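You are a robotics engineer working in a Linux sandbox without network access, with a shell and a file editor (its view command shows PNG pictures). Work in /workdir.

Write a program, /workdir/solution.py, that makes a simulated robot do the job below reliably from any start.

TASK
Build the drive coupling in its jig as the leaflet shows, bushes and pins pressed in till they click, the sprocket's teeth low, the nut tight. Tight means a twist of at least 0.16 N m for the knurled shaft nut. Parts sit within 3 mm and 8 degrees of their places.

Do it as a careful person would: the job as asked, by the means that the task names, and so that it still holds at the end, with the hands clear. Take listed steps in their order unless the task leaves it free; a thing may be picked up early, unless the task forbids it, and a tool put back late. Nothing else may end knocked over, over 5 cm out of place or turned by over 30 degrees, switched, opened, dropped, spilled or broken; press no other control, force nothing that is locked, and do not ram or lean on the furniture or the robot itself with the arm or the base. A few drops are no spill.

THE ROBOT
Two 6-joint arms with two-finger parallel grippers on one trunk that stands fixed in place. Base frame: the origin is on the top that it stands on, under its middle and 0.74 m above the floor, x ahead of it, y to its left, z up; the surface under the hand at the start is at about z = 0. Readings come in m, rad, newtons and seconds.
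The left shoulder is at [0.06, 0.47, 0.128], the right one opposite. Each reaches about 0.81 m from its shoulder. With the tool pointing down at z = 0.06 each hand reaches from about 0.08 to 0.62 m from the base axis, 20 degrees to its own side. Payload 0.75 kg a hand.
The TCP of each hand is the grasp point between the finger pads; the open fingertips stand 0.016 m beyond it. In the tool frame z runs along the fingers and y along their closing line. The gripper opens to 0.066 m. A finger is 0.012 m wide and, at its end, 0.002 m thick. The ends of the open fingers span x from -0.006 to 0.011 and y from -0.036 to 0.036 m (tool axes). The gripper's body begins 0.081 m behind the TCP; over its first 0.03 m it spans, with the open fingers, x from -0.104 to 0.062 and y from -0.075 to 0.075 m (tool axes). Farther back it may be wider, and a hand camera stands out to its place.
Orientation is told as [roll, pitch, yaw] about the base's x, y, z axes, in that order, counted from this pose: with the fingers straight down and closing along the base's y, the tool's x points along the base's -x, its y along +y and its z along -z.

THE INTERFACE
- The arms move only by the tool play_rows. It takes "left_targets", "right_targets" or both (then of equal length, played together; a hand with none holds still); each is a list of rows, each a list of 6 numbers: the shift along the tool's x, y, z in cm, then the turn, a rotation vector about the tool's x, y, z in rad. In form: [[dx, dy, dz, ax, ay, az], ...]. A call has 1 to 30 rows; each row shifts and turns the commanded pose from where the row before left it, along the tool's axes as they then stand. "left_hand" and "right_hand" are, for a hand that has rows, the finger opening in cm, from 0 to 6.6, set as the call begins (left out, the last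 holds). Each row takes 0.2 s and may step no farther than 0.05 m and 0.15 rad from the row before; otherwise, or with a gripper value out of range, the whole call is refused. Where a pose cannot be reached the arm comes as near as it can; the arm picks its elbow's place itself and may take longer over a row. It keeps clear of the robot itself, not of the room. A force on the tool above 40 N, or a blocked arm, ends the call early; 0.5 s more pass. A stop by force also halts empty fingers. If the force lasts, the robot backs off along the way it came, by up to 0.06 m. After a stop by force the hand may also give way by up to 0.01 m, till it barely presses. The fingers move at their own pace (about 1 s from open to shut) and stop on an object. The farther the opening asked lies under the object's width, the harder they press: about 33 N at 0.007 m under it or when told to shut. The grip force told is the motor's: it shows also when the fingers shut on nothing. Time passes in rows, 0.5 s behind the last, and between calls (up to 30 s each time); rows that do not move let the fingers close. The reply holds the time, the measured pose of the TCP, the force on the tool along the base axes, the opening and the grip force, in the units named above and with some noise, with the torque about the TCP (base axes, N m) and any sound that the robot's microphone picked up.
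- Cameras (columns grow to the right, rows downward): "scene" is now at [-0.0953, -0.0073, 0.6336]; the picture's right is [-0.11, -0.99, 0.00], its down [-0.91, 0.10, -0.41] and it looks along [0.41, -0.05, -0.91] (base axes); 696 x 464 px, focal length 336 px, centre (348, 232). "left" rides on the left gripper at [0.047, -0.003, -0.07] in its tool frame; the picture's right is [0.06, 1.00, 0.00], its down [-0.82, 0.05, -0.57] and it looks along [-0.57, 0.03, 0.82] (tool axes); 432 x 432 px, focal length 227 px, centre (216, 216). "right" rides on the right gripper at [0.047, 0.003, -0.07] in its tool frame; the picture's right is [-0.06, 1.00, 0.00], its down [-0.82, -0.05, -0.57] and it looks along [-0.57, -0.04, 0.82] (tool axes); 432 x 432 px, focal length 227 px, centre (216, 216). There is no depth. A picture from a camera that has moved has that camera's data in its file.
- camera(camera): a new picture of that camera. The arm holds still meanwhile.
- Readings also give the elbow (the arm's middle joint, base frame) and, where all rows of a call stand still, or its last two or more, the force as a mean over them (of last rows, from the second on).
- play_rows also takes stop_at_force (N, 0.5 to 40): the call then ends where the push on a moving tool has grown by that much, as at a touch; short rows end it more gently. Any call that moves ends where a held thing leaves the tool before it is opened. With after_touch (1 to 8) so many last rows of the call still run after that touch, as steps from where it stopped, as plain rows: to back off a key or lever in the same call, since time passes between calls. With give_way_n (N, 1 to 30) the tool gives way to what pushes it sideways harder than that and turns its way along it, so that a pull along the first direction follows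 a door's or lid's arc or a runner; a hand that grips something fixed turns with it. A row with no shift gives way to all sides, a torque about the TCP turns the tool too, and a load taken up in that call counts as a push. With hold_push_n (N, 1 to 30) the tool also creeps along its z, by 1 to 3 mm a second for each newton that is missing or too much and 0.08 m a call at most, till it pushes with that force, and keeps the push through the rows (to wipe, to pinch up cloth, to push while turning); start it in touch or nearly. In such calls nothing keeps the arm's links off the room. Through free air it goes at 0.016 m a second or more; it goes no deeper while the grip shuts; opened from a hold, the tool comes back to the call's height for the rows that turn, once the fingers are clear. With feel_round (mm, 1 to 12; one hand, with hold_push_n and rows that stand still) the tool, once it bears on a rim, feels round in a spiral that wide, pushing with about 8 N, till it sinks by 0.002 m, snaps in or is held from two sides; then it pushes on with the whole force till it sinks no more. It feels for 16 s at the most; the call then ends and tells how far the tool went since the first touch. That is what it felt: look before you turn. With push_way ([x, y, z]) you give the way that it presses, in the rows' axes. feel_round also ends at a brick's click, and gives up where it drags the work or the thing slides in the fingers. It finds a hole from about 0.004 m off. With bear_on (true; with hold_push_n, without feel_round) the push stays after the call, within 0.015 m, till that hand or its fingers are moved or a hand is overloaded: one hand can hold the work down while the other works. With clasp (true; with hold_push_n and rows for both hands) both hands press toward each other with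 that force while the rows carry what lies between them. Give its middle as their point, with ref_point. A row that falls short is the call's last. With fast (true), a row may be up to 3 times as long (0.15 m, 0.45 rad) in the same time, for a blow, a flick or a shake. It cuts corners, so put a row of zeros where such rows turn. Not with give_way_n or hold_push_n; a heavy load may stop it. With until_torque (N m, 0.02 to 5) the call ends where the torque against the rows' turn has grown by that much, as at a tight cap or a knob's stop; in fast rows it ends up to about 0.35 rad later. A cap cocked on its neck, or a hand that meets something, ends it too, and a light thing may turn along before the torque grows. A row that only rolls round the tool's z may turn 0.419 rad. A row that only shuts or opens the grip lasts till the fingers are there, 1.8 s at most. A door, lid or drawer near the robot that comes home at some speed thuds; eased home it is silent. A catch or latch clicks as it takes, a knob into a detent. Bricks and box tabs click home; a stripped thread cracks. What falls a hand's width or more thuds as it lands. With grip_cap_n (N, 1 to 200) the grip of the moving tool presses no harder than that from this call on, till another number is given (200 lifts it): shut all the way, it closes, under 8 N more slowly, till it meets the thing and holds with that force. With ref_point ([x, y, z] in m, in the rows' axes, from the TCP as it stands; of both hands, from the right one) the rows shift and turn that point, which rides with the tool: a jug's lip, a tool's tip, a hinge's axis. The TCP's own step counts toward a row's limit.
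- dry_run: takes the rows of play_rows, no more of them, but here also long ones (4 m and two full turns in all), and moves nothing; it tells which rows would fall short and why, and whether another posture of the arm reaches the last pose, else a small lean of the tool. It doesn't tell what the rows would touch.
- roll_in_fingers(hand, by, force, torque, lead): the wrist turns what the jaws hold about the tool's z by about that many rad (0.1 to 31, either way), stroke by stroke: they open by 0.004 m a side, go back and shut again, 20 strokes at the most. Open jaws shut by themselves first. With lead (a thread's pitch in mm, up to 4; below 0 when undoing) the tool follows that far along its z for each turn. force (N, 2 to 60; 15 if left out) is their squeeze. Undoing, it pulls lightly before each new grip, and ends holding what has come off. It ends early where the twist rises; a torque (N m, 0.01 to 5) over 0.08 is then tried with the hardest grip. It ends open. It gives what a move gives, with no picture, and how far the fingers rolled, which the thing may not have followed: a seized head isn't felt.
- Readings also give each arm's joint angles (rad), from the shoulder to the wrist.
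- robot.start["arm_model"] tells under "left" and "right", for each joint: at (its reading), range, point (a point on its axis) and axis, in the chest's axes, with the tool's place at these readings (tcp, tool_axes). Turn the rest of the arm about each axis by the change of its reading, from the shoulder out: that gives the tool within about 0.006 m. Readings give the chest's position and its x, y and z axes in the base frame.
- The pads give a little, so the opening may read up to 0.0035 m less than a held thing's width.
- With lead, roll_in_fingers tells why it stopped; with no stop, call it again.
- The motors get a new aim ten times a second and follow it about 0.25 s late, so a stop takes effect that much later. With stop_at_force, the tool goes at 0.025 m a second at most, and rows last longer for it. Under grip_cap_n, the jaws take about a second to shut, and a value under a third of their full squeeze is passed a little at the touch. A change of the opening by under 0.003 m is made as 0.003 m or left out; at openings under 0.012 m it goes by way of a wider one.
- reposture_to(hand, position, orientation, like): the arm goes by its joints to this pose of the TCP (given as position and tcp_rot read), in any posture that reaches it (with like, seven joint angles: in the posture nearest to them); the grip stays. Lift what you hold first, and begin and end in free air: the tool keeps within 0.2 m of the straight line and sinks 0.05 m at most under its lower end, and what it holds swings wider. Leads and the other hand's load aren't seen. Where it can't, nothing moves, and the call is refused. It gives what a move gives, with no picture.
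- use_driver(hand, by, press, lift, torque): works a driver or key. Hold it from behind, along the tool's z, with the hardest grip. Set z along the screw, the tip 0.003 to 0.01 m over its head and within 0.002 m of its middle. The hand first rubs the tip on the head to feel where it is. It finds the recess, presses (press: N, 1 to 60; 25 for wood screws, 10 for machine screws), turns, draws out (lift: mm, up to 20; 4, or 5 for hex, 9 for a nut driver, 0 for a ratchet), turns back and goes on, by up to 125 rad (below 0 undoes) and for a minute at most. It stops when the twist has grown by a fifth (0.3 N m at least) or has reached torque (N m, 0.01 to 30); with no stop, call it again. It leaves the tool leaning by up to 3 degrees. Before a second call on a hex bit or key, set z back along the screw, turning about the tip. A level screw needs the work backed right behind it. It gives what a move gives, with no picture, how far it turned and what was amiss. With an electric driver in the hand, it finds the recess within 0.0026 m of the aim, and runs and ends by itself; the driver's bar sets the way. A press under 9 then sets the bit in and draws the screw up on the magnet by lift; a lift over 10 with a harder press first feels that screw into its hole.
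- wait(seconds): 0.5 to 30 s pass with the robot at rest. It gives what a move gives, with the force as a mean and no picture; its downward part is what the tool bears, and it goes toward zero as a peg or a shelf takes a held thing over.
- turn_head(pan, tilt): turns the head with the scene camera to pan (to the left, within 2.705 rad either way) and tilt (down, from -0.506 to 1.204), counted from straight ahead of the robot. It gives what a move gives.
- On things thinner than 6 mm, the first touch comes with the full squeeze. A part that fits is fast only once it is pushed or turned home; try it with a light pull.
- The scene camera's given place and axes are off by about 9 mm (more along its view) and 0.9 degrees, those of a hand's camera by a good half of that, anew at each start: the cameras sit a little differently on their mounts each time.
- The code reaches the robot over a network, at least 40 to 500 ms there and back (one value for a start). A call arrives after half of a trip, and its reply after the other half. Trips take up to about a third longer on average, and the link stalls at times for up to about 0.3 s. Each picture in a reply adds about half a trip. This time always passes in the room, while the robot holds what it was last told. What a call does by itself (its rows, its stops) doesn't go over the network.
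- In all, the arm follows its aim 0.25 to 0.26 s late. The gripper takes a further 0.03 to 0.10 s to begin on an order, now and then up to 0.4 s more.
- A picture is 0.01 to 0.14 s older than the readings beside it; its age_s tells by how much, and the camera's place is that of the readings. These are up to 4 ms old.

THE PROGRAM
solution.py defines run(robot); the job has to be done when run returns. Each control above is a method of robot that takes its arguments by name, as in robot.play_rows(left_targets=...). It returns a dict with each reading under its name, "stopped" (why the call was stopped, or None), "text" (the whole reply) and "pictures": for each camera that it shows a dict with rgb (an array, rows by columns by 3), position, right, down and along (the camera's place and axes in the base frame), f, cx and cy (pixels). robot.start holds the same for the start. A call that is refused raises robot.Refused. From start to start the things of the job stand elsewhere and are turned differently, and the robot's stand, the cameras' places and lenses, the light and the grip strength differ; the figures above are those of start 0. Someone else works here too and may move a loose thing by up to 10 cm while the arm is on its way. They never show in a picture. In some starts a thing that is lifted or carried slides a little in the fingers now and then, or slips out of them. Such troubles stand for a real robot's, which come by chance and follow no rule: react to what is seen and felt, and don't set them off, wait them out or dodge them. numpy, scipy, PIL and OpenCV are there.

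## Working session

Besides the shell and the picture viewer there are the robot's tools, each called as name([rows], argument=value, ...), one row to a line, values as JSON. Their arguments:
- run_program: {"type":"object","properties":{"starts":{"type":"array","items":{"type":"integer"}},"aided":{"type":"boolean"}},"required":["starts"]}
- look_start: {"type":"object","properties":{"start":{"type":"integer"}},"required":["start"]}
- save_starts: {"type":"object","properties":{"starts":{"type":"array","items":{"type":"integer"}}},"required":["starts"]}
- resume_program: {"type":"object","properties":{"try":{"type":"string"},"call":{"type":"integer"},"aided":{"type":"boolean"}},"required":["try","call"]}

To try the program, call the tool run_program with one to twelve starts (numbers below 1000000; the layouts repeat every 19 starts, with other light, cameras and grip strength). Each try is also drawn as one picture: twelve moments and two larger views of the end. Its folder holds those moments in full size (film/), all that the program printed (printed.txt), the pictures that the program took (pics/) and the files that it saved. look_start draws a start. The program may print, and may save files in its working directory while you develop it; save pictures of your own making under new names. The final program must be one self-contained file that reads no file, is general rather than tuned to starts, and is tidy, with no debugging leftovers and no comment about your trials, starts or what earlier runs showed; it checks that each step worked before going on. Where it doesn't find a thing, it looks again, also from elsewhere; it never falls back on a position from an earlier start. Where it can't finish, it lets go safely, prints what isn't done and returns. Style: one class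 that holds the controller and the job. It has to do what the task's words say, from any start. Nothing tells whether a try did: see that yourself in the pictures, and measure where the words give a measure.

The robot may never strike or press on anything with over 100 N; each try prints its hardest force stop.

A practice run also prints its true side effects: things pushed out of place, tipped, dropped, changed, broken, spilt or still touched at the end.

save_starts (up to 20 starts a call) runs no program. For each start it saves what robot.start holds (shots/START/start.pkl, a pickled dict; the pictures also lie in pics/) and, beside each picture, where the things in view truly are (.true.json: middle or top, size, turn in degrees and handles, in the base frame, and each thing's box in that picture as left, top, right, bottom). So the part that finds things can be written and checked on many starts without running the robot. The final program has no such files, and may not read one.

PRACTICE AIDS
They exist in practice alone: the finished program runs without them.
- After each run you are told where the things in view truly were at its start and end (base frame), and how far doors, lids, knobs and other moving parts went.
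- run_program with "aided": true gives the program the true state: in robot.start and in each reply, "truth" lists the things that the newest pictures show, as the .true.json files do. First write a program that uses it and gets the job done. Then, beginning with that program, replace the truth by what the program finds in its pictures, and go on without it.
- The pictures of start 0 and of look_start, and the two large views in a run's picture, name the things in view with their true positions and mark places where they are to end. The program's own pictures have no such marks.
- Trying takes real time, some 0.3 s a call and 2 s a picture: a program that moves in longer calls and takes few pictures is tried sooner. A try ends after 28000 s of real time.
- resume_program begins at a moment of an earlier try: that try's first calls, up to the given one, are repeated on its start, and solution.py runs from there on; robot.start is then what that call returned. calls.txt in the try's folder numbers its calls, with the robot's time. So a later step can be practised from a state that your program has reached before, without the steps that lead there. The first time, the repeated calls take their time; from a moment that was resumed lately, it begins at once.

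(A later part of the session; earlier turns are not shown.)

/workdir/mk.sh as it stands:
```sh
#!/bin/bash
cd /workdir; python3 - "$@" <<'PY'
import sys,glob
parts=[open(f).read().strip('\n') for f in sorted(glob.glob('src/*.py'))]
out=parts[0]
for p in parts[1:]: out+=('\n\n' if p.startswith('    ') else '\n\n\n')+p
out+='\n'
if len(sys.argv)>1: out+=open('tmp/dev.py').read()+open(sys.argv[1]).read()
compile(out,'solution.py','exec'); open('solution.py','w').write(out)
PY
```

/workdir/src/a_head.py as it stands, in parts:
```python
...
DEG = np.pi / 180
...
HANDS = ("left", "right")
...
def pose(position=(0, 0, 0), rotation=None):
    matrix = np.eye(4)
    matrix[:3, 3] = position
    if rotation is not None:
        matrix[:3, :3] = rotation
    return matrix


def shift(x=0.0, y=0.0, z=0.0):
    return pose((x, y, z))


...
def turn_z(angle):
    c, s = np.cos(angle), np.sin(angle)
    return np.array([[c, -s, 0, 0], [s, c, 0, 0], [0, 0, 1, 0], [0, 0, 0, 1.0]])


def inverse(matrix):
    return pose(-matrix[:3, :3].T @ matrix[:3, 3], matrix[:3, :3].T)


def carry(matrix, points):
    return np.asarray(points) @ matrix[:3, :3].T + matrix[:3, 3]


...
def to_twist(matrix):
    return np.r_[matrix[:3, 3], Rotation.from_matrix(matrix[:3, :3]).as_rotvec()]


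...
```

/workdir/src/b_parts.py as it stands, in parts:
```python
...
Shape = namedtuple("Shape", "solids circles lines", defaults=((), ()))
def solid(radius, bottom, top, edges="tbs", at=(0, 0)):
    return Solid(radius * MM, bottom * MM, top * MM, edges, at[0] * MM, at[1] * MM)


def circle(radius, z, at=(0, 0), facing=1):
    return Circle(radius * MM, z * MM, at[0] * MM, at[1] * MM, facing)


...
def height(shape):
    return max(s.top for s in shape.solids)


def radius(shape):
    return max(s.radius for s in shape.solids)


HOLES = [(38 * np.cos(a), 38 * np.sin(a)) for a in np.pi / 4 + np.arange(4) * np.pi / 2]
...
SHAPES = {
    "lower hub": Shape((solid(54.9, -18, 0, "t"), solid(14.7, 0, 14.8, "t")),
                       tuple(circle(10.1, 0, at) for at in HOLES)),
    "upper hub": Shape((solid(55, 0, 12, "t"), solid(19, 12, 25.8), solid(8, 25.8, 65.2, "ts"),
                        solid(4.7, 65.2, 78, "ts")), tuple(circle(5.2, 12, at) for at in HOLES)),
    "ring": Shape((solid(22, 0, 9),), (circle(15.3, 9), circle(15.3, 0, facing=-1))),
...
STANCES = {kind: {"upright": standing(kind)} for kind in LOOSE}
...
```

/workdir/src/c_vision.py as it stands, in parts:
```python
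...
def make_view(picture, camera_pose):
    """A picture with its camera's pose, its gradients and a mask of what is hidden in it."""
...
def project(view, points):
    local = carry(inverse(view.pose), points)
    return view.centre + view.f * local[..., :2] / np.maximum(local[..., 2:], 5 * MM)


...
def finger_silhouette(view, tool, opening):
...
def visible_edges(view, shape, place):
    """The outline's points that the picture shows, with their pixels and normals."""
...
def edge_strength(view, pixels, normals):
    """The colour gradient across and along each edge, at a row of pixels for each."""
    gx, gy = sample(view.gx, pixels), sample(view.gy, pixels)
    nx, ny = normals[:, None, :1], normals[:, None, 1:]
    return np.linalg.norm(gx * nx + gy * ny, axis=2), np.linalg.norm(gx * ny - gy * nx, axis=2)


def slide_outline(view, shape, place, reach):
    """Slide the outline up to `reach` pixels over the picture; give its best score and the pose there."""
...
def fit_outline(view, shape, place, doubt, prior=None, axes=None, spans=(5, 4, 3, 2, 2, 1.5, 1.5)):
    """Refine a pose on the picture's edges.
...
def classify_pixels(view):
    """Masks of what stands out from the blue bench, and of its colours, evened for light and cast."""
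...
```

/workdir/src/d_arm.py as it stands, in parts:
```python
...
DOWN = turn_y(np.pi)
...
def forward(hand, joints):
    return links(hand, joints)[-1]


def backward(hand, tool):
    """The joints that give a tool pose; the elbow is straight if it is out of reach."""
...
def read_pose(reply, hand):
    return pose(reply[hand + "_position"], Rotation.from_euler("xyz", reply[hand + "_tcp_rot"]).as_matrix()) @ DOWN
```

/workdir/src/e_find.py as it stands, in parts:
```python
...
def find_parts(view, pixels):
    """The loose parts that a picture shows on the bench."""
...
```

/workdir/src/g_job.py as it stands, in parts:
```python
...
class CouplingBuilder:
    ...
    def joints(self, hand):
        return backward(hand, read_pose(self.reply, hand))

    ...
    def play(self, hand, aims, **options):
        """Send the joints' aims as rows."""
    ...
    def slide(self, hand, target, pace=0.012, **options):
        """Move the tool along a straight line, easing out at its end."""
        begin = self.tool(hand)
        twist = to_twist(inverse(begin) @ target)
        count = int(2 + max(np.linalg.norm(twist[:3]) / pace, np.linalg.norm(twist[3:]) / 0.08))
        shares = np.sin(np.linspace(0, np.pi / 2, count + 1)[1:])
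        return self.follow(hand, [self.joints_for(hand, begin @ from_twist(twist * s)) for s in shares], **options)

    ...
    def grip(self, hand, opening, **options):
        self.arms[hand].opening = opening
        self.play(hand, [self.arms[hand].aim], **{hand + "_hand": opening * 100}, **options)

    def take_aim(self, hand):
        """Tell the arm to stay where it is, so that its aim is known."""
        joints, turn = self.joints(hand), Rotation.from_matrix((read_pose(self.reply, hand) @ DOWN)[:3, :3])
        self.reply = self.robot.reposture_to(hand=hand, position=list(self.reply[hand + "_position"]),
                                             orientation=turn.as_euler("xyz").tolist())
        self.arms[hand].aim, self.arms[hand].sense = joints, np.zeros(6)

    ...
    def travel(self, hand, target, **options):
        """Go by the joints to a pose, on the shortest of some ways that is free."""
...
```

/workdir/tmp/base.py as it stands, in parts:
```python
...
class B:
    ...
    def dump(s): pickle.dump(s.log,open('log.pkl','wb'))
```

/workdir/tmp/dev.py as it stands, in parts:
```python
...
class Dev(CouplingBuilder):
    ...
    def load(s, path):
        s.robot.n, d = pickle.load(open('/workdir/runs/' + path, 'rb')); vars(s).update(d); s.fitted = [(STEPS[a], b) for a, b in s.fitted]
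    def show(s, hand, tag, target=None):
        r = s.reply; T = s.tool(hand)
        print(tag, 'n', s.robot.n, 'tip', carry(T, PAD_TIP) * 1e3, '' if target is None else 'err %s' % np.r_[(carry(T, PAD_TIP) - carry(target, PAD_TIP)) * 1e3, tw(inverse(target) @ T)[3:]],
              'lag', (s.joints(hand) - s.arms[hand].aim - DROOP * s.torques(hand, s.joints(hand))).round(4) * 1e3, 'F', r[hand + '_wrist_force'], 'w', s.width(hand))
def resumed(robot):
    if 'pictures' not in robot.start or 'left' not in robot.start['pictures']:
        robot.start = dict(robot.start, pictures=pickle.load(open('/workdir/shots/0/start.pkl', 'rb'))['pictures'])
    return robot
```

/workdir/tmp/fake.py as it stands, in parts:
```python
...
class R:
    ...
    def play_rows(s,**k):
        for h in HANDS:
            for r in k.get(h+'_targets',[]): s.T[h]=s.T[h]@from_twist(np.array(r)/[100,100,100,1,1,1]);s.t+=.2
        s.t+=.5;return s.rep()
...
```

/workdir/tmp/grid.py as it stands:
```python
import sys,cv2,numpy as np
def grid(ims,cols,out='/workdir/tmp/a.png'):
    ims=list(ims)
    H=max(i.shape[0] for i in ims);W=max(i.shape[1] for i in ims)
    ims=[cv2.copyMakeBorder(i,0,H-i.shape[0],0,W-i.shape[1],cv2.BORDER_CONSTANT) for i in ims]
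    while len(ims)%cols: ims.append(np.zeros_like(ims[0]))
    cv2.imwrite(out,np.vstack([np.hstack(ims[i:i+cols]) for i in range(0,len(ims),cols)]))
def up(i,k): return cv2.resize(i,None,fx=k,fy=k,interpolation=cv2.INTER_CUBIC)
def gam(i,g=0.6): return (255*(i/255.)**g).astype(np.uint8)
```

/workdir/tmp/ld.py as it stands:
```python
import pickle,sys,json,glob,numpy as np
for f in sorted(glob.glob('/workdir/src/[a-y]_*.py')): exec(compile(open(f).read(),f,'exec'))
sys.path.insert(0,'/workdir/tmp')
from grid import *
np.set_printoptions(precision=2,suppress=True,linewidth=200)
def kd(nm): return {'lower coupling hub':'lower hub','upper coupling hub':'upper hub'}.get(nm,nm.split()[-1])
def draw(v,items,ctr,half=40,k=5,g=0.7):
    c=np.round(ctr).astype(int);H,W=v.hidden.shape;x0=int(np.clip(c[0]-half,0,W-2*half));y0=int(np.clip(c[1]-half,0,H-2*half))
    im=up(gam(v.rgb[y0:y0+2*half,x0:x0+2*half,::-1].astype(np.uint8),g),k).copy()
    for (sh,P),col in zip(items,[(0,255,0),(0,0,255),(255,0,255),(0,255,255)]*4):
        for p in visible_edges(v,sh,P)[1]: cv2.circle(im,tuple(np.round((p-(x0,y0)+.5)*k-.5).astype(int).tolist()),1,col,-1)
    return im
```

```bash
cd /workdir; sed 's/np.float64//g; s/  */ /g' runs/009_start0/out.txt | cut -c1-190 | sed 's/ F \[.*//' | head -64; grep -v "^ s\|travel" runs/009_start9/out.txt | sed 's/np.float64//g; s/  */ /g' | cut -c1-260
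```

```text
mount 0.98 [ 1.69 -3.53 1.74 -0.42 0.31 0.07]
sight 11 left 0.89 [15.73 5.35 -3.05 3.27 -1.97 -3.13]
sight 14 left 0.94 [ 1.39 1.62 -0.09 1.44 -1.41 1.12]
sight 17 left 0.92 [ 2.25 0.32 1.39 -0.39 -0.37 0.21]
sight 20 left 0.92 [ 0.26 -0.29 -0.44 0.7 -0.57 -0.17]
sight 22 left 0.91 [ 0.24 -0.61 -0.23 -0.34 -0.32 0.1 ]
mount 0.97 [ 0.59 2.66 2.59 0.49 0.12 -0.07]
sight 26 right 0.88 [ 1.46 15.79 -0.19 1.78 0.08 -1.23]
sight 29 right 0.91 [-2.55 1.94 0.22 -0.19 -0.72 0.61]
sight 32 right 0.91 [-0.6 0.44 -0.5 -0.01 -0.13 -0.09]
sight 36 right 0.92 [ 0.23 1.02 -0.16 -0.25 0.01 -0.02]
sight 38 right 0.92 [-0.52 0.52 0.14 0.33 -0.78 -0.37]
[ 0.31 -0. 0.06] -0.469523409290135 [array([-0.39, -0.58, -0.02, 2.98, -1.53, 3. ]), array([-0.65, -0.1 , -0.24, -0.32, 2.19, -1.9 ])]
== saved cal call 40 t 115.1
[('collar', (0.8)), ('bearing', (0.94)), ('bush', (0.86)), ('bush', (0.92)), ('bush', (0.85)), ('pin', (0.7)), ('bush', (0.85)), ('sprocket', (0.83)), ('nut', (0.79)), ('bush', (0.63)), ('bu
collar travel n 41 tip [ 107.55 -127.35 46.14] err [-0.07 -2.3 -0.86 -0.19 0.34 -0. ] lag [ -6.2 -10. -6.5 1.4 4.4 1.2]
 settled n 45 tip [ 107.63 -124.83 45.65] err [ 0. 0.23 -1.35 0.11 -0.11 -0.46] lag [-2.9 -7.3 -5. 0.1 2.1 -0.8]
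 slid n 47 tip [ 107.88 -123.85 31.42] err [ 0.25 1.2 1.42 0.12 -0.17 0.22] lag [ 4.8 -8.6 -9. -3.6 4.1 0.8]
 settled n 51 tip [ 107.86 -124.93 29.51] err [ 0.23 0.13 -0.49 0.12 -0.23 0.16] lag [ 4.3 -8.5 -5.4 -4.4 4.3 -0.8]
bearing travel n 58 tip [177.26 -4.07 50.11] err [-0.38 -0.01 3.11 -0.24 -0.29 -0.05] lag [ -5.1 -16.5 9.9 5.9 -1.5 -8.4]
 settled n 62 tip [177.85 -4.18 45.63] err [ 0.21 -0.11 -1.37 0.15 0.35 0.08] lag [ -3.3 -10.7 2.9 -0.3 5.6 -2.1]
 slid n 64 tip [177.25 -3.3 29.04] err [-0.39 0.76 2.04 0.05 -0.06 0.06] lag [ 5.5 -11.9 -13.2 -2.4 9.9 7.8]
 settled n 70 tip [176.78 -6.26 26.86] err [-0.86 -2.19 -0.14 -0.22 0.63 -0.12] lag [ 2.9 -10.4 -7.8 3.9 2.4 0.2]
bush travel n 78 tip [196.91 238.18 61.79] err [-0.01 0.78 -0.21 0.07 0.22 0.04] lag [-6.3 -8.1 -7.3 0.8 5.1 1.4]
 settled n 84 tip [196.05 236.98 60.7 ] err [-0.86 -0.42 -1.3 0.07 0.05 0.42] lag [-1.3 -6.2 -5. 2.5 3.6 -0.3]
 slid n 86 tip [197.82 236.51 32.94] err [ 0.91 -0.88 1.94 -0.19 -0.36 0.09] lag [ 5.4 -11.1 -7.6 -1.3 4.8 -2.6]
 settled n 89 tip [196.69 237.27 30.68] err [-0.22 -0.13 -0.32 0.12 -0.16 -0.16] lag [ 3.2 7.9 -2.4 2.4 0.9 -4.6]
sprocket travel n 97 tip [ 268.8 -167.11 53.11] err [ 1.51 0.09 2.11 -0.17 -0.29 -0.09] lag [ -9.1 -12.7 5.2 2.4 3.7 -2.5]
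 settled n 100 tip [ 267.17 -167.39 51.13] err [-0.12 -0.18 0.13 0.33 0.35 -0.87] lag [ -4.8 -10. 3.7 0.5 -0.3 -1.9]
 slid n 102 tip [ 266.47 -166.81 36.49] err [-0.83 0.4 0.49 0.06 0.23 0.02] lag [ 7.2 -9. -11.5 -3.1 8.3 -0.5]
 settled n 108 tip [ 267.07 -167.3 35.11] err [-0.22 -0.09 -0.89 -0.06 0.34 0.3 ] lag [ -4.2 -5.5 -11.2 1.9 8.3 -0.1]
nut travel n 115 tip [ 311.51 -448.89 50.21] err [-1.49 -0.22 0.21 -0.18 0.14 -0.13] lag [ 1.1 5.3 -4.9 5.4 0.9 -12.5]
 settled n 121 tip [ 312.58 -448.9 50.39] err [-0.43 -0.24 0.39 0.33 -0.02 0.35] lag [-0.2 6.8 -7.3 -5.8 6.3 10.4]
 slid n 123 tip [ 312.1 -448.71 34.99] err [-0.91 -0.05 -0.01 0. 0.14 0.09] lag [ 3.9 -10.1 -6. -3.1 6.7 6.4]
 settled n 125 tip [ 313.11 -448.83 34.82] err [ 0.1 -0.17 -0.18 0.01 -0.26 -0.02] lag [ 3.8 6.7 -4. -3.9 1.6 4.8]
pin travel n 133 tip [ 335.69 -306.19 48.37] err [ 0.07 -0.91 0.3 -0.03 -0.03 0.22] lag [ -3.5 -10.2 8.4 -1.4 -0.4 6.2]
 settled n 135 tip [ 335.52 -305.02 48.16] err [-0.1 0.27 0.09 0.04 -0.33 0.04] lag [-3.4 -7.2 5.2 -1. -1.1 0.2]
 slid n 137 tip [ 334.24 -305.75 18.13] err [-1.37 -0.47 1.06 -0.07 -0.16 0.13] lag [ -3.4 -11.8 -6.2 3.3 7.6 -3.7]
 settled n 141 tip [ 335.58 -305.14 16.55] err [-0.03 0.14 -0.53 -0.2 -0.03 0.42] lag [-1.9 -8.6 5.9 -2.1 -1.9 5.4]
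upper hub travel n 149 tip [388.99 203.37 73.98] err [-3.87 -1.73 -1.02 0.21 -0.01 0.06] lag [ 3.1 -12.9 10.2 5.2 -2.6 5. ]
 settled n 155 tip [392.77 205.94 72.11] err [-0.09 0.84 -2.89 -0.23 0.35 0.19] lag [ 5.6 -8.5 -4.3 -6.2 8.2 0.8]
mount 0.99 [ 5.2 1.95 1.97 -0.33 0.92 -0.04]
sight 11 left 0.88 [-8.79 1.75 -0.2 -0.61 -0.15 1.22]
sight 14 left 0.92 [-3.37 -2.98 0.53 -0.58 -0.5 -0.85]
sight 17 left 0.91 [-1.21 -0.2 -0.76 -0.19 0.14 -0.17]
sight 21 left 0.91 [ 0.14 0.2 -0.75 0.44 -0.1 -0.13]
sight 23 left 0.89 [ 0.09 -0.33 -0.28 -0.59 -0.12 0.03]
mount 0.94 [ 2.15 6.79 -5.53 0.43 -0.04 -0.37]
sight 27 right 0.9 [ 4.33 4.03 2.91 1.08 -0.15 -1.33]
sight 30 right 0.92 [-1.42 1.01 -0. 0.31 -0.02 0.51]
sight 33 right 0.91 [-1.54 0.81 -1.19 0.14 0.28 0.47]
sight 37 right 0.97 [ 1.07 0.17 0.13 -0.82 1.45 -0.08]
sight 40 right 0.98 [ 0.74 -0.46 -0.42 -1.15 -0.4 0.11]
[0.36 0.05 0.06] 0.4153084042054697 [array([-0.39, 0.03, -0.21, 0.46, 0.92, -0.95]), array([-0.18, 0.46, -0.26, 0.36, 0.8 , -1.98])]
== saved cal call 42 t 133.8
[('ring', (0.78)), ('bush', (0.73)), ('bearing', (0.9)), ('bush', (0.72)), ('upper hub', (0.95)), ('bush', (0.69)), ('pin', (0.8)), ('nut', (0.8)), ('pin', (0.81)), ('pin', (0.82)), ('sprocket', (0.9)), ('collar', (0.77)), ('pin', (0.76)), ('bush', (0.71))]
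```

```bash
cd /workdir; cat > tmp/x2.py <<'EOF'
def run(robot):
    s = Dev(resumed(robot)); s.load('009_start0/st_cal.pkl'); L=[]
    try:
        h='left'; a=s.arms[h]
        T=pose((0.3,0.1,0.14))@turn_z(-0.6)@DOWN
        s.travel(h,T)
        def log(t): L.append((t,s.reply['time'],a.aim.copy(),s.joints(h)))
        log('0')
        for i in range(3): s.reply=s.robot.wait(seconds=1.5); log('wait')
        d=np.array([1.5,3,3,1.5,1.5,2])*1e-3
        for sg,n in ((1,10),(-1,14),(1,14)):
            for i in range(n): s.play(h,[a.aim+sg*d]); log('step')
            s.reply=s.robot.wait(seconds=2); log('wait')
        pickle.dump(L,open('L.pkl','wb'))
        T=pose((0.3,0.13,0.05))@turn_z(-0.6)@DOWN
        s.travel(h,T); s.grip(h,0); s.show(h,'start')
        def rows(r,**k):
            s.reply=s.robot.play_rows(left_targets=r,**k)
        rows([[0,0,0.5,0,0,0]]*14,stop_at_force=8); s.show(h,'touch')
        s.reply=s.robot.wait(seconds=1); s.show(h,'wait')
        rows([[0,0,0,0,0,0]]*2); s.show(h,'still')
        rows([[0,0,-1.5,0,0,0]]*2); s.show(h,'up30')
        s.take_aim(h); s.show(h,'aimed'); s.slide(h,pose((0.3,0.13,0.019))@turn_z(-0.6)@DOWN); s.show(h,'near')
        rows([[0,0,0,0,0,0]]*10,hold_push_n=20); s.show(h,'push20')
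        s.reply=s.robot.wait(seconds=1); s.show(h,'wait')
        rows([[0,0,-1.5,0,0,0]]*2); s.show(h,'up30')
        s.take_aim(h); s.show(h,'aimed'); s.slide(h,pose((0.3,0.13,0.019))@turn_z(-0.6)@DOWN); s.show(h,'near')
        for i in range(5): s.play(h,[backward(h,shift(z=-.004)@forward(h,a.aim))]); s.show(h,'plain4')
        s.slide(h,T); s.show(h,'back')
    except Exception: print(traceback.format_exc())
EOF
./mk.sh tmp/x2.py; head -3 runs/009_start0/calls.txt | cut -c1-150;  sed -n 39,43p runs/009_start0/calls.txt | cut -c1-100
```

```text
1 0.8 s reposture_to
2 4.0 s play_rows
3 7.2 s play_rows
39 115.1 s play_rows
40 115.2 s camera
41 119.3 s play_rows
42 120.3 s play_rows
43 121.3 s play_rows
```

resume_program(try="009_start0", call=40)

```text
start 0: the program ran to its end; ended at 188 s after 64 calls; force stops 0; side effects: none; picture: runs/010_start0/film.png
truly, at the start (base frame, m): bronze thrust ring middle [0.465, 0.053, 0.005], turned -46.0 degrees; upper coupling hub middle [0.386, 0.205, 0.039], turned 179.0 degrees; ball bearing middle [0.175, 0.0, 0.006], turned 164.0 degrees; brass distance collar middle [0.106, -0.12, 0.007], turned -110.0 degrees; chain sprocket middle [0.265, -0.163, 0.008], turned 26.0 degrees; rubber bush middle [0.196, 0.239, 0.012], turned 93.0 degrees; drive pin middle [0.249, -0.271, 0.007], turned -180.0 degrees; rubber bush middle [0.211, 0.342, 0.012], turned 84.0 degrees; drive pin middle [0.401, -0.081, 0.007], turned 104.0 degrees; rubber bush middle [0.262, 0.311, 0.012], turned 134.0 degrees; drive pin middle [0.4, 0.062, 0.007], turned 35.0 degrees; rubber bush middle [0.201, 0.142, 0.012], turned 103.0 degrees; drive pin middle [0.315, -0.294, 0.007], turned -137.0 degrees; knurled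 shaft nut middle [0.309, -0.442, 0.008], turned -56.0 degrees; pin block middle [0.39, -0.24, 0.015], turned -90.0 degrees; lower coupling hub middle [0.31, 0.0, 0.043], turned -90.0 degrees
truly, at the end (base frame, m): bronze thrust ring middle [0.465, 0.053, 0.005], turned -46.0 degrees; upper coupling hub middle [0.386, 0.205, 0.039], turned 179.0 degrees; ball bearing middle [0.175, 0.0, 0.006], turned 164.0 degrees; brass distance collar middle [0.106, -0.12, 0.007], turned -110.0 degrees; chain sprocket middle [0.265, -0.163, 0.008], turned 26.0 degrees; rubber bush middle [0.196, 0.239, 0.012], turned 93.0 degrees; drive pin middle [0.249, -0.271, 0.007], turned -180.0 degrees; rubber bush middle [0.211, 0.342, 0.012], turned 84.0 degrees; drive pin middle [0.401, -0.081, 0.007], turned 104.0 degrees; rubber bush middle [0.262, 0.311, 0.012], turned 134.0 degrees; drive pin middle [0.4, 0.062, 0.007], turned 35.0 degrees; rubber bush middle [0.201, 0.142, 0.012], turned 103.0 degrees; drive pin middle [0.315, -0.294, 0.007], turned -137.0 degrees; knurled shaft nut middle [0.309, -0.442, 0.008], turned -56.0 degrees; lower coupling hub middle [0.31, 0.0, 0.043], turned -90.0 degrees; leaflet middle [0.61, 0.017, 0.133], turned -91.0 degrees
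```

```bash
cd /workdir; sed 's/  */ /g' runs/010_start0/out.txt | cut -c1-330; python3 - <<'EOF'
import pickle,numpy as np
np.set_printoptions(precision=1,suppress=True,linewidth=200,formatter={'float':'{:5.1f}'.format})
L=pickle.load(open('runs/010_start0/L.pkl','rb'))
for a,b in zip(L,L[1:]): print(b[0][0],int(np.sign((b[2]-a[2])[0])),(b[3]-a[3])*1e3, (b[3]-b[2])*1e3 if b[0]=='wait' else '')
EOF
```

```text
start n 87 tip [297.01 132.96 33.71] lag [ 4.3 7. -3.6 -1.9 -1.4 7.1] F [4.8, -6.8, -1.5] w 0.0
 [88 play_rows] stopped in row 11 (left hand): the force on the tool changed by as much as was asked; the commanded pose now lies on the row's line, as far along as the tool got 
touch n 88 tip [298.84 132.81 1.8 ] lag [ 0.8 53.3 45.7 -1.8 -114.6 5.9] F [-3.7, 3.8, -0.9] w 0.0
wait n 89 tip [298.94 132.61 1.91] lag [ 0.9 53.7 44.6 -1.8 -114. 6. ] F [-3.5, 3.6, -1.2] w 0.0
still n 90 tip [299.04 132.51 1.91] lag [ 0.8 54.1 43.9 -1.8 -113.7 5.9] F [-2.8, 2.5, -0.5] w 0.0
up30 n 91 tip [296.12 135.55 24.23] lag [ 1.2 16.7 17.5 0.7 -28.8 6.1] F [-0.3, 0.7, -5.2] w 0.0
aimed n 92 tip [295.45 136.22 22.11] lag [ 0.4 -12.4 -8.8 -0.2 2.1 0.1] F [1.1, -1.8, 2.3] w 0.0
near n 93 tip [297.65 131.56 4.38] lag [ -3.4 -11.7 -8.9 0.8 6. 1. ] F [0.9, -1.1, 4.1] w 0.0
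push20 n 94 tip [298.01 131.41 1.7 ] lag [-3.8 -9.8 -1.5 0.5 -9.8 -0.5] F [-2.1, 2.9, 21.8] w 0.0
wait n 95 tip [298.01 131.41 1.7 ] lag [-3.8 -9.8 -1.5 0.5 -9.8 -0.5] F [-2.3, 3.2, 22.0] w 0.0
up30 n 96 tip [292.97 137.15 7.35] lag [ -0.8 -14.8 -14.3 -1.6 51.1 2.3] F [0.0, 1.3, -5.3] w 0.0
aimed n 97 tip [292.27 138.02 5.05] lag [ -0.6 -11.6 -9.4 1.4 3.7 -1.8] F [0.6, -0.7, 2.4] w 0.0
near n 98 tip [297.37 131.88 2.36] lag [ 5.7 9.2 -5.7 -4.5 0.8 -2.5] F [5.5, -9.9, -2.1] w 0.0
plain4 n 99 tip [298.2 131.21 1.38] lag [ 5.1 2.4 -6.5 -4.4 1.1 -2.1] F [4.4, -6.8, 0.3] w 0.0
plain4 n 100 tip [298.22 131.19 1.39] lag [ 4.7 -5.4 -9.5 -3.2 10.7 -1.5] F [3.1, -3.7, 7.2] w 0.0
plain4 n 101 tip [298.25 131.28 1.49] lag [ 4.8 -14.1 -11.4 -3.6 19.4 -1.6] F [0.1, -1.2, 12.4] w 0.0
plain4 n 102 tip [298.3 131.23 1.5 ] lag [ 4.3 -23.4 -12. -2. 25.8 -3.2] F [-0.9, 1.3, 18.0] w 0.0
plain4 n 103 tip [298.37 131.3 1.51] lag [ 4.2 -33.4 -11.4 -2. 31.1 -3.5] F [-3.5, 3.5, 23.4] w 0.0
back n 104 tip [295.25 133.63 21.44] lag [ 4.4 7.6 12.7 2.3 -7.1 0.4] F [-1.1, 0.8, -6.9] w 0.0
w 0 [ -0.5   0.4  -0.7   1.9  -0.4  -0.8] [ -6.1   3.9  20.1   2.6  -2.5  -5.7]
w 0 [  0.2   0.6  -0.9   0.0   0.3   0.2] [ -5.8   4.5  19.2   2.6  -2.2  -5.5]
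w 0 [  0.3  -0.6   0.5  -0.7  -1.8   0.6] [ -5.5   3.9  19.7   2.0  -4.0  -4.9]
s 1 [  2.0   3.8  -0.5   0.1   6.1  -0.4] 
s 1 [  2.6   3.2  -2.8  -1.7   0.4   4.9] 
s 1 [  1.4   3.9   1.8   1.2   3.5   0.9] 
s 1 [ -0.3   0.3   1.5   0.9  -5.3  -0.1] 
s 1 [  4.2   3.6   1.3  -0.1   3.7   2.0] 
s 1 [ -0.2   0.4  10.9   3.8  -4.6   8.3] 
s 1 [  2.8   5.2  -0.2   1.5   7.4   2.0] 
s 1 [ -0.4   2.9  -0.6   4.1   0.4  -2.2] 
s 1 [  0.9   4.0   0.8  -0.3   2.9   1.7] 
s 1 [  3.2   3.9   4.5  -0.4   1.5   3.0] 
w 0 [  0.2  -0.7   3.2   0.3  -1.6  -0.8] [ -4.2   4.4   9.6  -3.7  -4.3  -5.8]
s -1 [  0.7   0.7   0.5  -1.1   1.4   0.8] 
s -1 [ -0.5   0.3  -0.8   1.7   2.0   0.1] 
s -1 [ -0.3  -0.6   0.6   0.5  -4.5  -0.1] 
s -1 [  0.0   1.0  -3.5  -2.3  -3.2  -1.3] 
s -1 [  0.6  -0.0  -4.6  -3.0  -0.6   1.3] 
s -1 [ -0.2   0.1  -6.4  -1.0   3.5  -0.2] 
s -1 [ -0.4  -0.2  -0.5  -1.8  -1.0  -1.0] 
s -1 [ -1.4  -0.1  -1.4  -0.8  -3.5   0.0] 
s -1 [ -2.4  -2.0  -1.9  -1.5  -0.0  -2.1] 
s -1 [ -1.5  -4.2  -5.5  -3.9  -0.1  -7.7] 
s -1 [  0.3  -3.8  -0.9  -1.2  -4.5  -1.2] 
s -1 [ -3.3  -1.5  -8.9   1.1   4.4  -3.7] 
s -1 [ -1.7  -4.8  -0.6  -1.2  -3.7  -1.3] 
s -1 [ -0.9  -6.5   2.7  -4.1  -7.5   0.3] 
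w 0 [  0.1  -0.6  -2.9  -0.6   1.6   0.1] [  5.9  24.1  17.6  -2.0   1.0   6.4]
s 1 [ -0.4  -0.7   0.9   1.5  -5.0  -0.4] 
s 1 [ -0.9   1.3  -1.3   4.9   4.7  -2.0] 
s 1 [ -0.7  -1.2   0.8   1.0   3.3   1.0] 
s 1 [  0.8   0.4   2.5  -1.2  -0.3   1.1] 
s 1 [ -0.3  -0.1   3.0   2.3   3.7  -0.9] 
s 1 [  0.1  -0.5   8.3   0.3  -6.8   0.4] 
s 1 [  0.1   0.6  -0.4   2.0   5.5  -0.6] 
s 1 [  2.4   6.0   0.5  -0.0   5.3   2.1] 
s 1 [  0.3  -0.5   1.0   2.6   0.1   6.8] 
s 1 [  2.8   1.7   5.5   0.6   0.2   2.6] 
s 1 [  1.9   5.9   3.0   0.2   0.5  -0.3] 
s 1 [  0.5   1.8   4.0   3.3   2.7   1.7] 
s 1 [  2.9   6.3   0.6   2.5   5.2   2.0] 
s 1 [  0.4   0.5   1.3   2.5  -1.4   2.1] 
w 0 [  0.2   1.7   1.0   0.5  -0.8  -1.9] [ -4.8   5.2   6.1  -0.0  -3.1  -8.2]
```

```bash
cd /workdir; python3 - <<'EOF'
exec(open('/workdir/tmp/ld.py').read())
np.set_printoptions(formatter={'float':'{:5.1f}'.format})
L=pickle.load(open('runs/010_start0/L.pkl','rb'))
for b in L[:15]+L[22:30]:
    A,B=forward('left',b[2]),forward('left',b[3]);t=to_twist(inverse(A)@B)*1e3
    print(b[0][0],t,(b[3]-b[2])*1e3)
L=pickle.load(open('runs/007_start0/log.pkl','rb'));r=[l[2] for l in L if l[0]=='play_rows']
E=[backward(h,read_pose(x,h))-np.array(x[h+'_joint angles'])[[0,1,3,4,5,6]] for x in r for h in HANDS];print(np.mean(E,0)*1e3,np.std(E,0)*1e3)
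for x in r[:6]: print(x['right_position'],x['right_tcp_rot'],x['right_joint angles'])
p=[l[2]['pictures']['left'] for l in L if l[0]=='camera' and 'left' in l[2]['pictures']][0];print(list(p['position']),list(p['along']),p.keys())
EOF
```

```text
0 [  3.9   3.4   7.8  -6.6  21.5   0.5] [ -5.6   3.5  20.7   0.7  -2.1  -4.9]
w [  3.7   3.1   7.8  -4.6  21.5   0.5] [ -6.1   3.9  20.1   2.6  -2.5  -5.7]
w [  3.6   3.0   7.7  -4.6  21.5   0.5] [ -5.8   4.5  19.2   2.6  -2.2  -5.5]
w [  3.4   2.9   7.6  -4.6  19.5   0.4] [ -5.5   3.9  19.7   2.0  -4.0  -4.9]
s [  3.4   3.0   7.0  -6.5  20.9   3.3] [ -5.0   4.8  16.2   0.6   0.7  -7.3]
s [  1.7   2.7   5.4  -7.4  13.5   1.7] [ -3.9   5.0  10.5  -2.7  -0.4  -4.5]
s [  1.7   2.8   5.4  -8.3  15.0   2.7] [ -4.0   5.9   9.3  -3.0   1.6  -5.5]
s [ -0.2   3.2   3.8  -5.1   4.6   3.0] [ -5.8   3.2   7.7  -3.6  -5.2  -7.6]
s [  0.0   2.3   3.5  -7.0   4.9   5.9] [ -3.0   3.8   6.1  -5.2  -2.9  -7.7]
s [  0.7   2.8   4.7  -4.5   5.0  -2.2] [ -4.8   1.1  13.9  -2.9  -9.0  -1.4]
s [  1.2   2.4   4.6  -6.2   9.5  -1.0] [ -3.5   3.3  10.7  -2.9  -3.0  -1.4]
s [  0.0   2.4   3.6  -2.0   6.0   0.7] [ -5.4   3.2   7.0  -0.3  -4.1  -5.6]
s [ -0.5   2.9   3.3  -3.7   5.6   0.6] [ -6.0   4.2   4.8  -2.0  -2.8  -6.0]
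s [ -0.0   2.6   4.1  -6.3   7.1   1.7] [ -4.3   5.1   6.4  -3.9  -2.7  -5.0]
w [  0.5   2.7   4.8  -6.4   8.0   2.8] [ -4.2   4.4   9.6  -3.7  -4.3  -5.8]
s [  5.4  -2.1  17.8 -16.3  45.8  -1.2] [  6.4  29.5  17.6   0.5   1.9   9.9]
s [  5.8  -1.6  18.6 -17.4  49.3  -1.9] [  5.6  30.5  18.7   0.4   3.4   9.8]
s [  5.3  -1.2  17.4 -18.6  46.4   4.1] [  5.6  29.4  16.2  -2.0   4.7   4.1]
s [  5.6  -2.1  17.7 -17.6  44.8   5.2] [  7.3  28.5  18.3  -1.7   1.8   5.0]
s [  5.2  -1.9  16.7 -15.6  47.3   4.4] [  5.5  30.1  12.4   0.8   7.7   3.2]
s [  5.4  -1.8  16.6 -14.6  45.8   3.5] [  5.3  28.2  14.7   1.2   5.5   4.0]
s [  5.6  -1.6  16.7 -15.5  41.3   2.4] [  5.9  24.7  20.4  -1.4  -0.6   6.3]
w [  5.2  -1.6  15.6 -15.5  39.3   2.3] [  5.9  24.1  17.6  -2.0   1.0   6.4]
[  0.1  -0.4  -0.0  -0.1  -0.5   1.0] [  0.8   0.8   1.0   0.9   0.9   1.1]
[0.2804, -0.469, 0.2463] [-0.002, 0.017, 0.003] [0.005, -0.445, 0.0, 1.944, -0.002, 1.66, 0.002]
[0.2803, -0.469, 0.2462] [-0.002, 0.017, 0.003] [0.005, -0.445, 0.0, 1.944, -0.002, 1.66, 0.002]
[0.2802, -0.469, 0.2461] [-0.002, 0.017, 0.003] [0.005, -0.445, 0.0, 1.944, -0.002, 1.66, 0.002]
[0.2801, -0.4691, 0.2461] [-0.002, 0.017, 0.001] [0.005, -0.445, 0.0, 1.944, -0.002, 1.66, 0.002]
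[0.28, -0.4692, 0.246] [-0.002, 0.017, 0.001] [0.005, -0.445, 0.0, 1.946, -0.002, 1.66, 0.002]
[0.2799, -0.4692, 0.2459] [-0.002, 0.017, 0.001] [0.005, -0.445, 0.0, 1.946, -0.002, 1.66, 0.002]
[np.float64(0.0927), np.float64(0.2345), np.float64(0.2021)] [np.float64(0.0878), np.float64(-0.1858), np.float64(-0.9787)] dict_keys(['position', 'right', 'down', 'along', 'f', 'cx', 'cy', 'age_s', 'rgb'])
```

```bash
cd /workdir; cat >> tmp/ld.py <<'EOF'
def lv(f):
    d=pickle.load(open(f,'rb'));v=make_view(dict(rgb=d['rgb'],f=d['f'],cx=d['c'][0]+.5,cy=d['c'][1]+.5),d['pose'])
    v.hidden=finger_silhouette(v,d['tool'],d['width']);v.d=SimpleNamespace(**d);return v
EOF
cat > tmp/u4.py <<'EOF'
exec(open('/workdir/tmp/ld.py').read())
OB={};ims=[]
for f in sorted(glob.glob('runs/009_start*/v/*.pkl')):
    v=lv(f);kind=v.d.tag
    if not kind: continue
    F=[p for p in find_parts(v,classify_pixels(v)) if p.kind==kind and np.linalg.norm(p.pose[:3,3]-v.pose[:3,3])<.2]
    if not F: print(f,kind,'none');continue
    p=min(F,key=lambda p:np.linalg.norm(project(v,p.pose[:3,3])-216));P=p.pose
    if kind=='upper hub': P=max((slide_outline(v,SHAPES[kind],P@turn_z(a*DEG),6) for a in range(0,90,6)),key=lambda t:t[0])[1]
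    ft=fit_outline(v,SHAPES[kind],P,(10,10,2,.5,.5,10),axes=pose(P[:3,3]))
    OB.setdefault(kind,[]).append((f,ft.pose,ft.quality,p.overlap))
pickle.dump(OB,open('tmp/ob.pkl','wb'))
for kind in OB:
    print(kind,[(round(o[2],2),round(float(o[3]),2),round(float(o[1][2,3]*1e3),1)) for o in OB[kind]])
    for f,P,q,_ in (OB[kind][-1],OB[kind][-2]):
        v=lv(f);c=carry(P,(0,0,height(SHAPES[kind])/2));h=int(np.clip(max(radius(SHAPES[kind]),height(SHAPES[kind])*.55)*1.3*v.f/np.linalg.norm(c-v.pose[:3,3]),20,200))
        ims.append(draw(v,[(SHAPES[kind],P)],project(v,c),h,190/h,.6))
grid(ims,4)
EOF
python3 tmp/u4.py
```

```text
runs/009_start0/v/0057.pkl collar none
runs/009_start0/v/0160.pkl upper hub none
runs/009_start9/v/0129.pkl pin none
runs/009_start9/v/0145.pkl nut none
runs/009_start9/v/0150.pkl nut none
collar [(0.95, 0.91, -0.5), (0.93, 0.91, 0.1), (0.98, 0.86, -1.3), (0.96, 0.92, -0.8), (0.96, 0.93, -0.3), (0.85, 0.83, -1.1)]
bearing [(0.91, 0.96, 1.3), (0.85, 0.95, 1.3), (0.99, 0.96, 2.3), (0.54, 0.81, -4.5), (0.92, 0.98, 0.7), (0.9, 0.98, 0.3), (1.0, 0.96, 1.9), (0.56, 0.8, -2.3)]
bush [(0.73, 0.94, 0.5), (0.74, 0.97, 0.7), (0.76, 0.97, 1.4), (0.85, 0.97, 0.1), (0.77, 0.93, 0.0), (0.7, 0.96, -0.2), (0.81, 0.92, 0.5), (0.84, 0.94, -1.1)]
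sprocket [(0.52, 0.8, 8.0), (0.7, 0.79, 11.1), (0.51, 0.79, 1.3), (0.57, 0.77, 8.2), (0.73, 0.83, 6.3), (0.61, 0.82, 5.7), (0.98, 0.85, 8.4), (0.58, 0.82, 3.6)]
nut [(0.74, 0.92, 3.1), (0.63, 0.92, 3.8), (0.72, 0.92, 2.9), (0.7, 0.75, 3.6), (0.29, 0.8, 0.8), (0.23, 0.85, 0.7)]
pin [(0.35, 0.7, 4.8), (0.23, 0.67, 3.9), (0.45, 0.81, 4.0), (0.73, 0.85, 3.3), (0.45, 0.7, 4.2), (0.3, 0.64, 3.4), (0.57, 0.78, 2.5)]
upper hub [(0.89, 0.95, 2.6), (0.95, 0.95, 2.5), (0.86, 0.92, 0.5), (0.91, 0.97, 0.6), (0.78, 0.94, 0.9)]
ring [(0.77, 0.92, -0.4), (0.69, 0.92, 0.2), (0.6, 0.91, -0.8), (0.97, 0.93, 0.2)]
```

View /workdir/tmp/a.png

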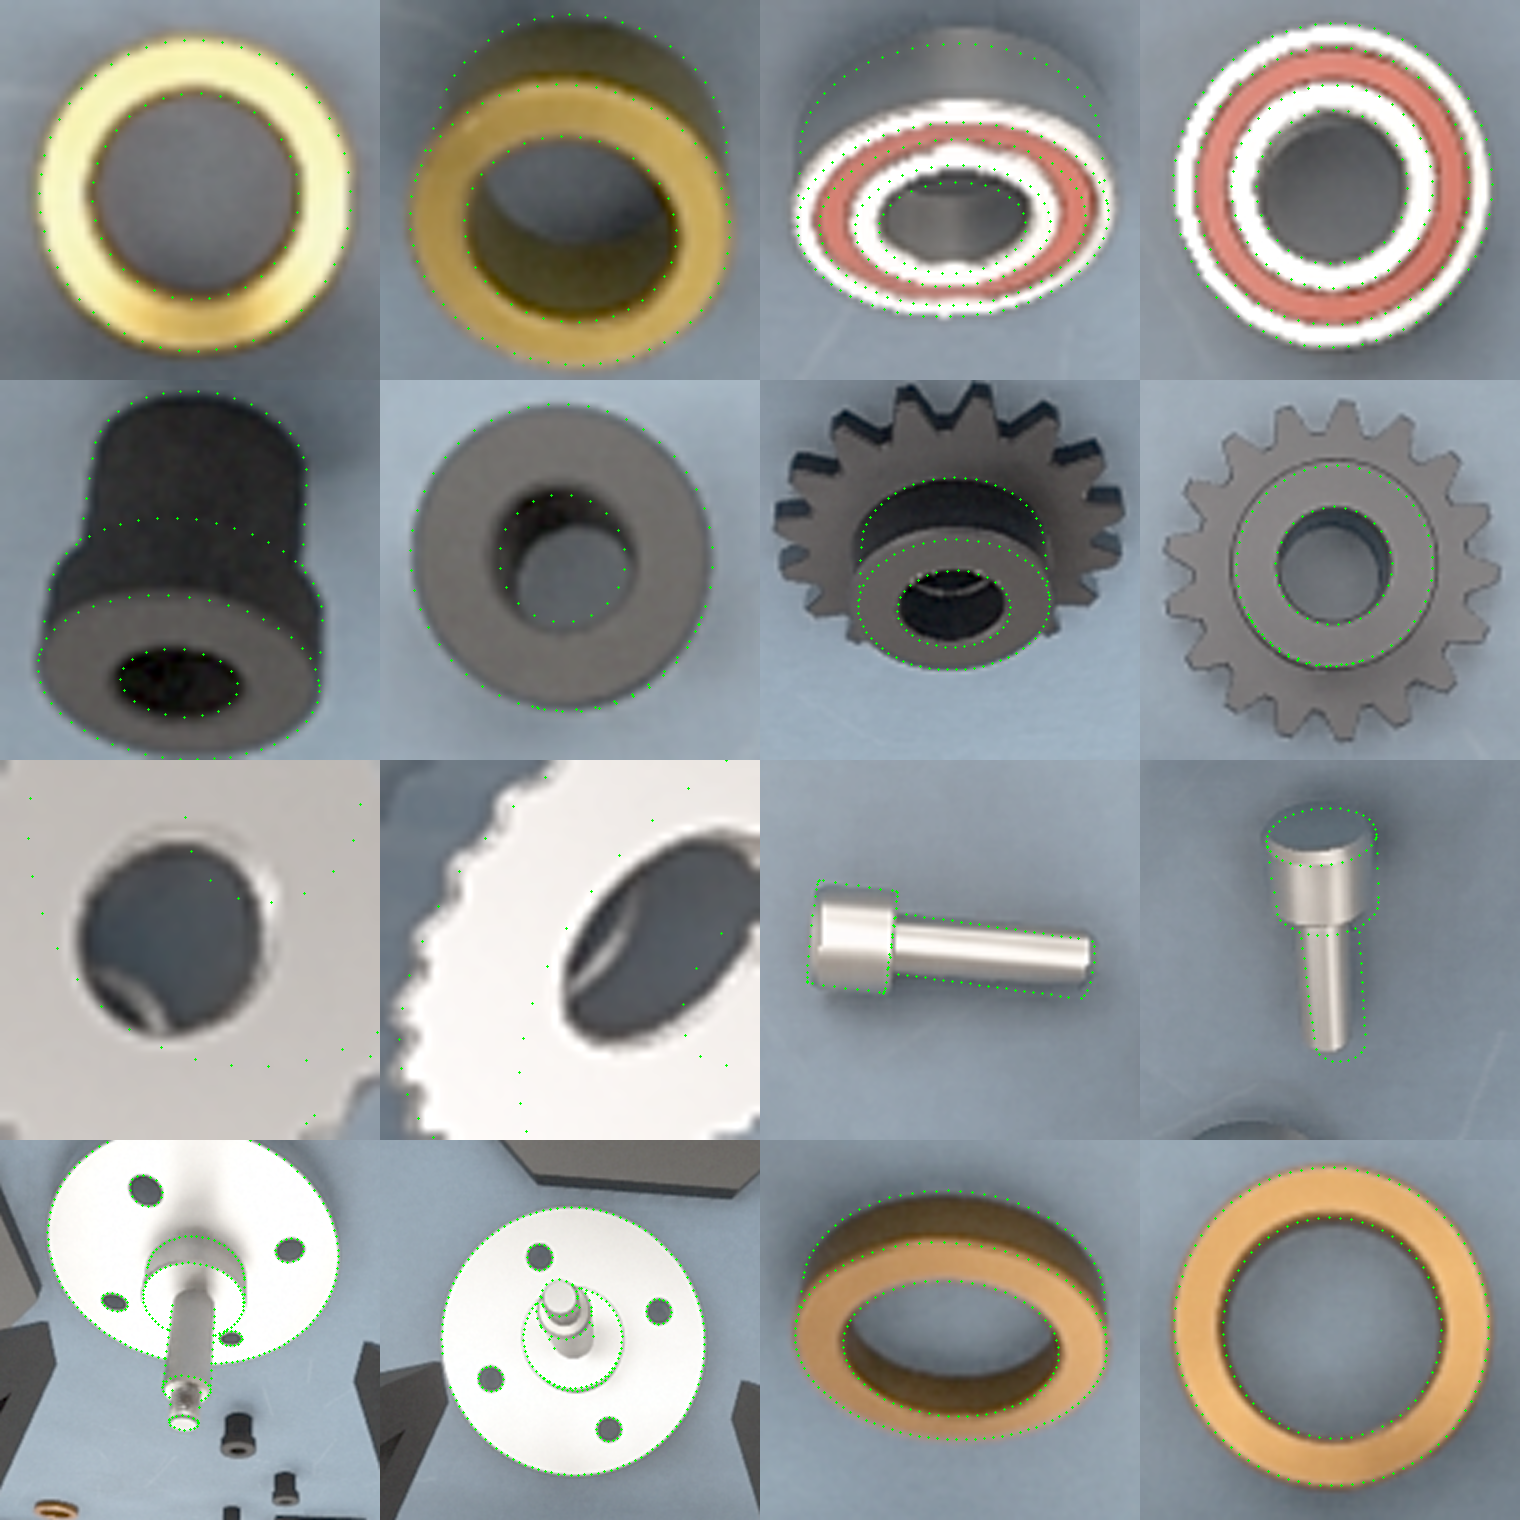

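```bash
cd /workdir; cat > tmp/u5.py <<'EOF'
exec(open('/workdir/tmp/ld.py').read())
OB=pickle.load(open('tmp/ob.pkl','rb'))
M={
'bush':(lambda rb,zf,rf,h,ri:Shape((solid(rb,0,zf),solid(rf,zf,h)),(circle(ri,h),)),[9.8,16.5,12,24.5,5.7],[0,1,2,4]),
'ring':(lambda r,h,ri:Shape((solid(r,0,h),),(circle(ri,h),)),[22,9,15.4],[0,1,2]),
'collar':(lambda r,h,ri:Shape((solid(r,0,h),),(circle(ri,h),)),[12.5,14,8.4],[0,1,2]),
'bearing':(lambda r,h,a,b,c,z:Shape((solid(r,0,h),),(circle(a,h),circle(b,z),circle(c,z))),[17.5,11,8.3,11.3,15,10.8],[0,2,3,4,5]),
'sprocket':(lambda zp,r,h,ri:Shape((solid(23,0,zp,''),solid(r,zp,h)),(circle(ri,h),)),[4.5,15,16,8.5],[0,1,3]),
'nut':(lambda rb,zb,r,h,ri:Shape((solid(rb,0,zb),solid(r,zb,h)),(circle(ri,h),)),[10,4,14.2,16,5.3],[1,2,4]),
'pin':(lambda rs,z0,zh,rh,h:Shape((solid(rs,z0,zh),solid(rh,zh,h))),[4.2,0.5,34,8.2,46.5],[0,1,2,3,4]),
'upper hub':(lambda r,t,rb,zb,rs,zs,rt,zt,rh:Shape((solid(r,0,t,'t'),solid(rb,t,zb),solid(rs,zb,zs,'ts'),solid(rt,zs,zt,'ts')),tuple(circle(rh,t,a) for a in HOLES)),[55,12,19,25.8,8,65.2,4.7,78,5.2],range(9)),
}
def score(v,sh,P):
    pt,px,n=visible_edges(v,sh,P);a,b=edge_strength(v,px[:,None],n);return np.sqrt(np.maximum(a-b,0)).mean()
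for kind in sys.argv[1:] or M:
    mk,g,free=M[kind];g=np.array(g,float);V=[]
    for f,P,q,ov in OB[kind]:
        v=lv(f)
        if np.linalg.norm(project(v,P[:3,3])-216)>150: continue
        P0=P.copy();P0[2,3]=STANCES[kind].get('upright',STANCES['pin']['lying'])[2,3];V.append([v,P0,slide_outline(v,mk(*g),P0,8)[1]])
    def ev(g,keep=False):
        sh=mk(*g);S=[]
        for o in V:
            ft=fit_outline(o[0],sh,o[2],(10,10,1.2,.4,.4,10),prior=o[1],axes=pose(o[1][:3,3]),spans=(4,3,2,1.5) if keep else (2,1.5));S.append((score(o[0],sh,ft.pose),ft.quality,(ft.pose[2,3]-o[1][2,3])*1e3))
            if keep: o[2]=ft.pose
        return np.array(S)
    ev(g,1)
    for step in (.4,.15):
        for i in free:
            c=[g+np.eye(len(g))[i]*step*k for k in range(-3,4)];g=max(c,key=lambda x:ev(x)[:,0].mean()-.002*ev(x)[:,2].mean()**2 if 0 else (lambda S:S[:,0].mean()-.001*S[:,2].mean()**2)(ev(x)));ev(g,1)
    S=ev(g);print(kind,g,'q',S[:,1],'dz',S[:,2].round(1))
EOF
time python3 tmp/u5.py
```

```text
bush [ 9.65 16.5  12.15 24.5   5.7 ] q [0.87 0.84 0.99 0.89 0.89 0.85 0.94 0.87] dz [-0.1  0.1  0.1 -0.  -0.8 -0.8 -0.6 -1. ]
ring [21.75  8.85 15.8 ] q [0.96 0.96 1.   0.93] dz [0.6 1.2 0.7 0.9]
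collar [12.35 13.5   8.4 ] q [0.95 0.92 0.99 0.98 0.97 1.  ] dz [0.7 1.3 0.1 0.5 0.9 0.4]
bearing [17.25 11.    8.45 11.2  15.4  11.05] q [0.95 0.92 1.   0.83 0.95 0.95 1.   0.91] dz [1.  1.5 1.2 1.1 0.2 0.3 1.2 1. ]
sprocket [ 5.45 15.25 16.    8.65] q [0.82 0.74 0.82 0.32 0.87 0.82 0.98 0.66] dz [ 3.   3.7  1.3 -1.5 -0.2  0.1 -0.7  0.5]
nut [10.    5.65 14.3  16.    5.55] q [0.77 0.65 0.92 0.75] dz [0.5 0.6 0.7 1.7]
pin [ 2.55 -0.6  33.2   6.85 46.65] q [0.7  0.62 0.61 0.48 0.8  0.72 0.74] dz [ 0.6  1.9 -0.6  2.6  0.1  1.  -1. ]
upper hub [54.85 12.8  19.   26.35  8.   65.5   4.55 79.2   5.35] q [0.88 0.97 0.89 0.91 0.79] dz [2.1 2.1 0.2 0.2 0.4]
real	0m14.396s
user	0m14.005s
sys	0m0.122s
```

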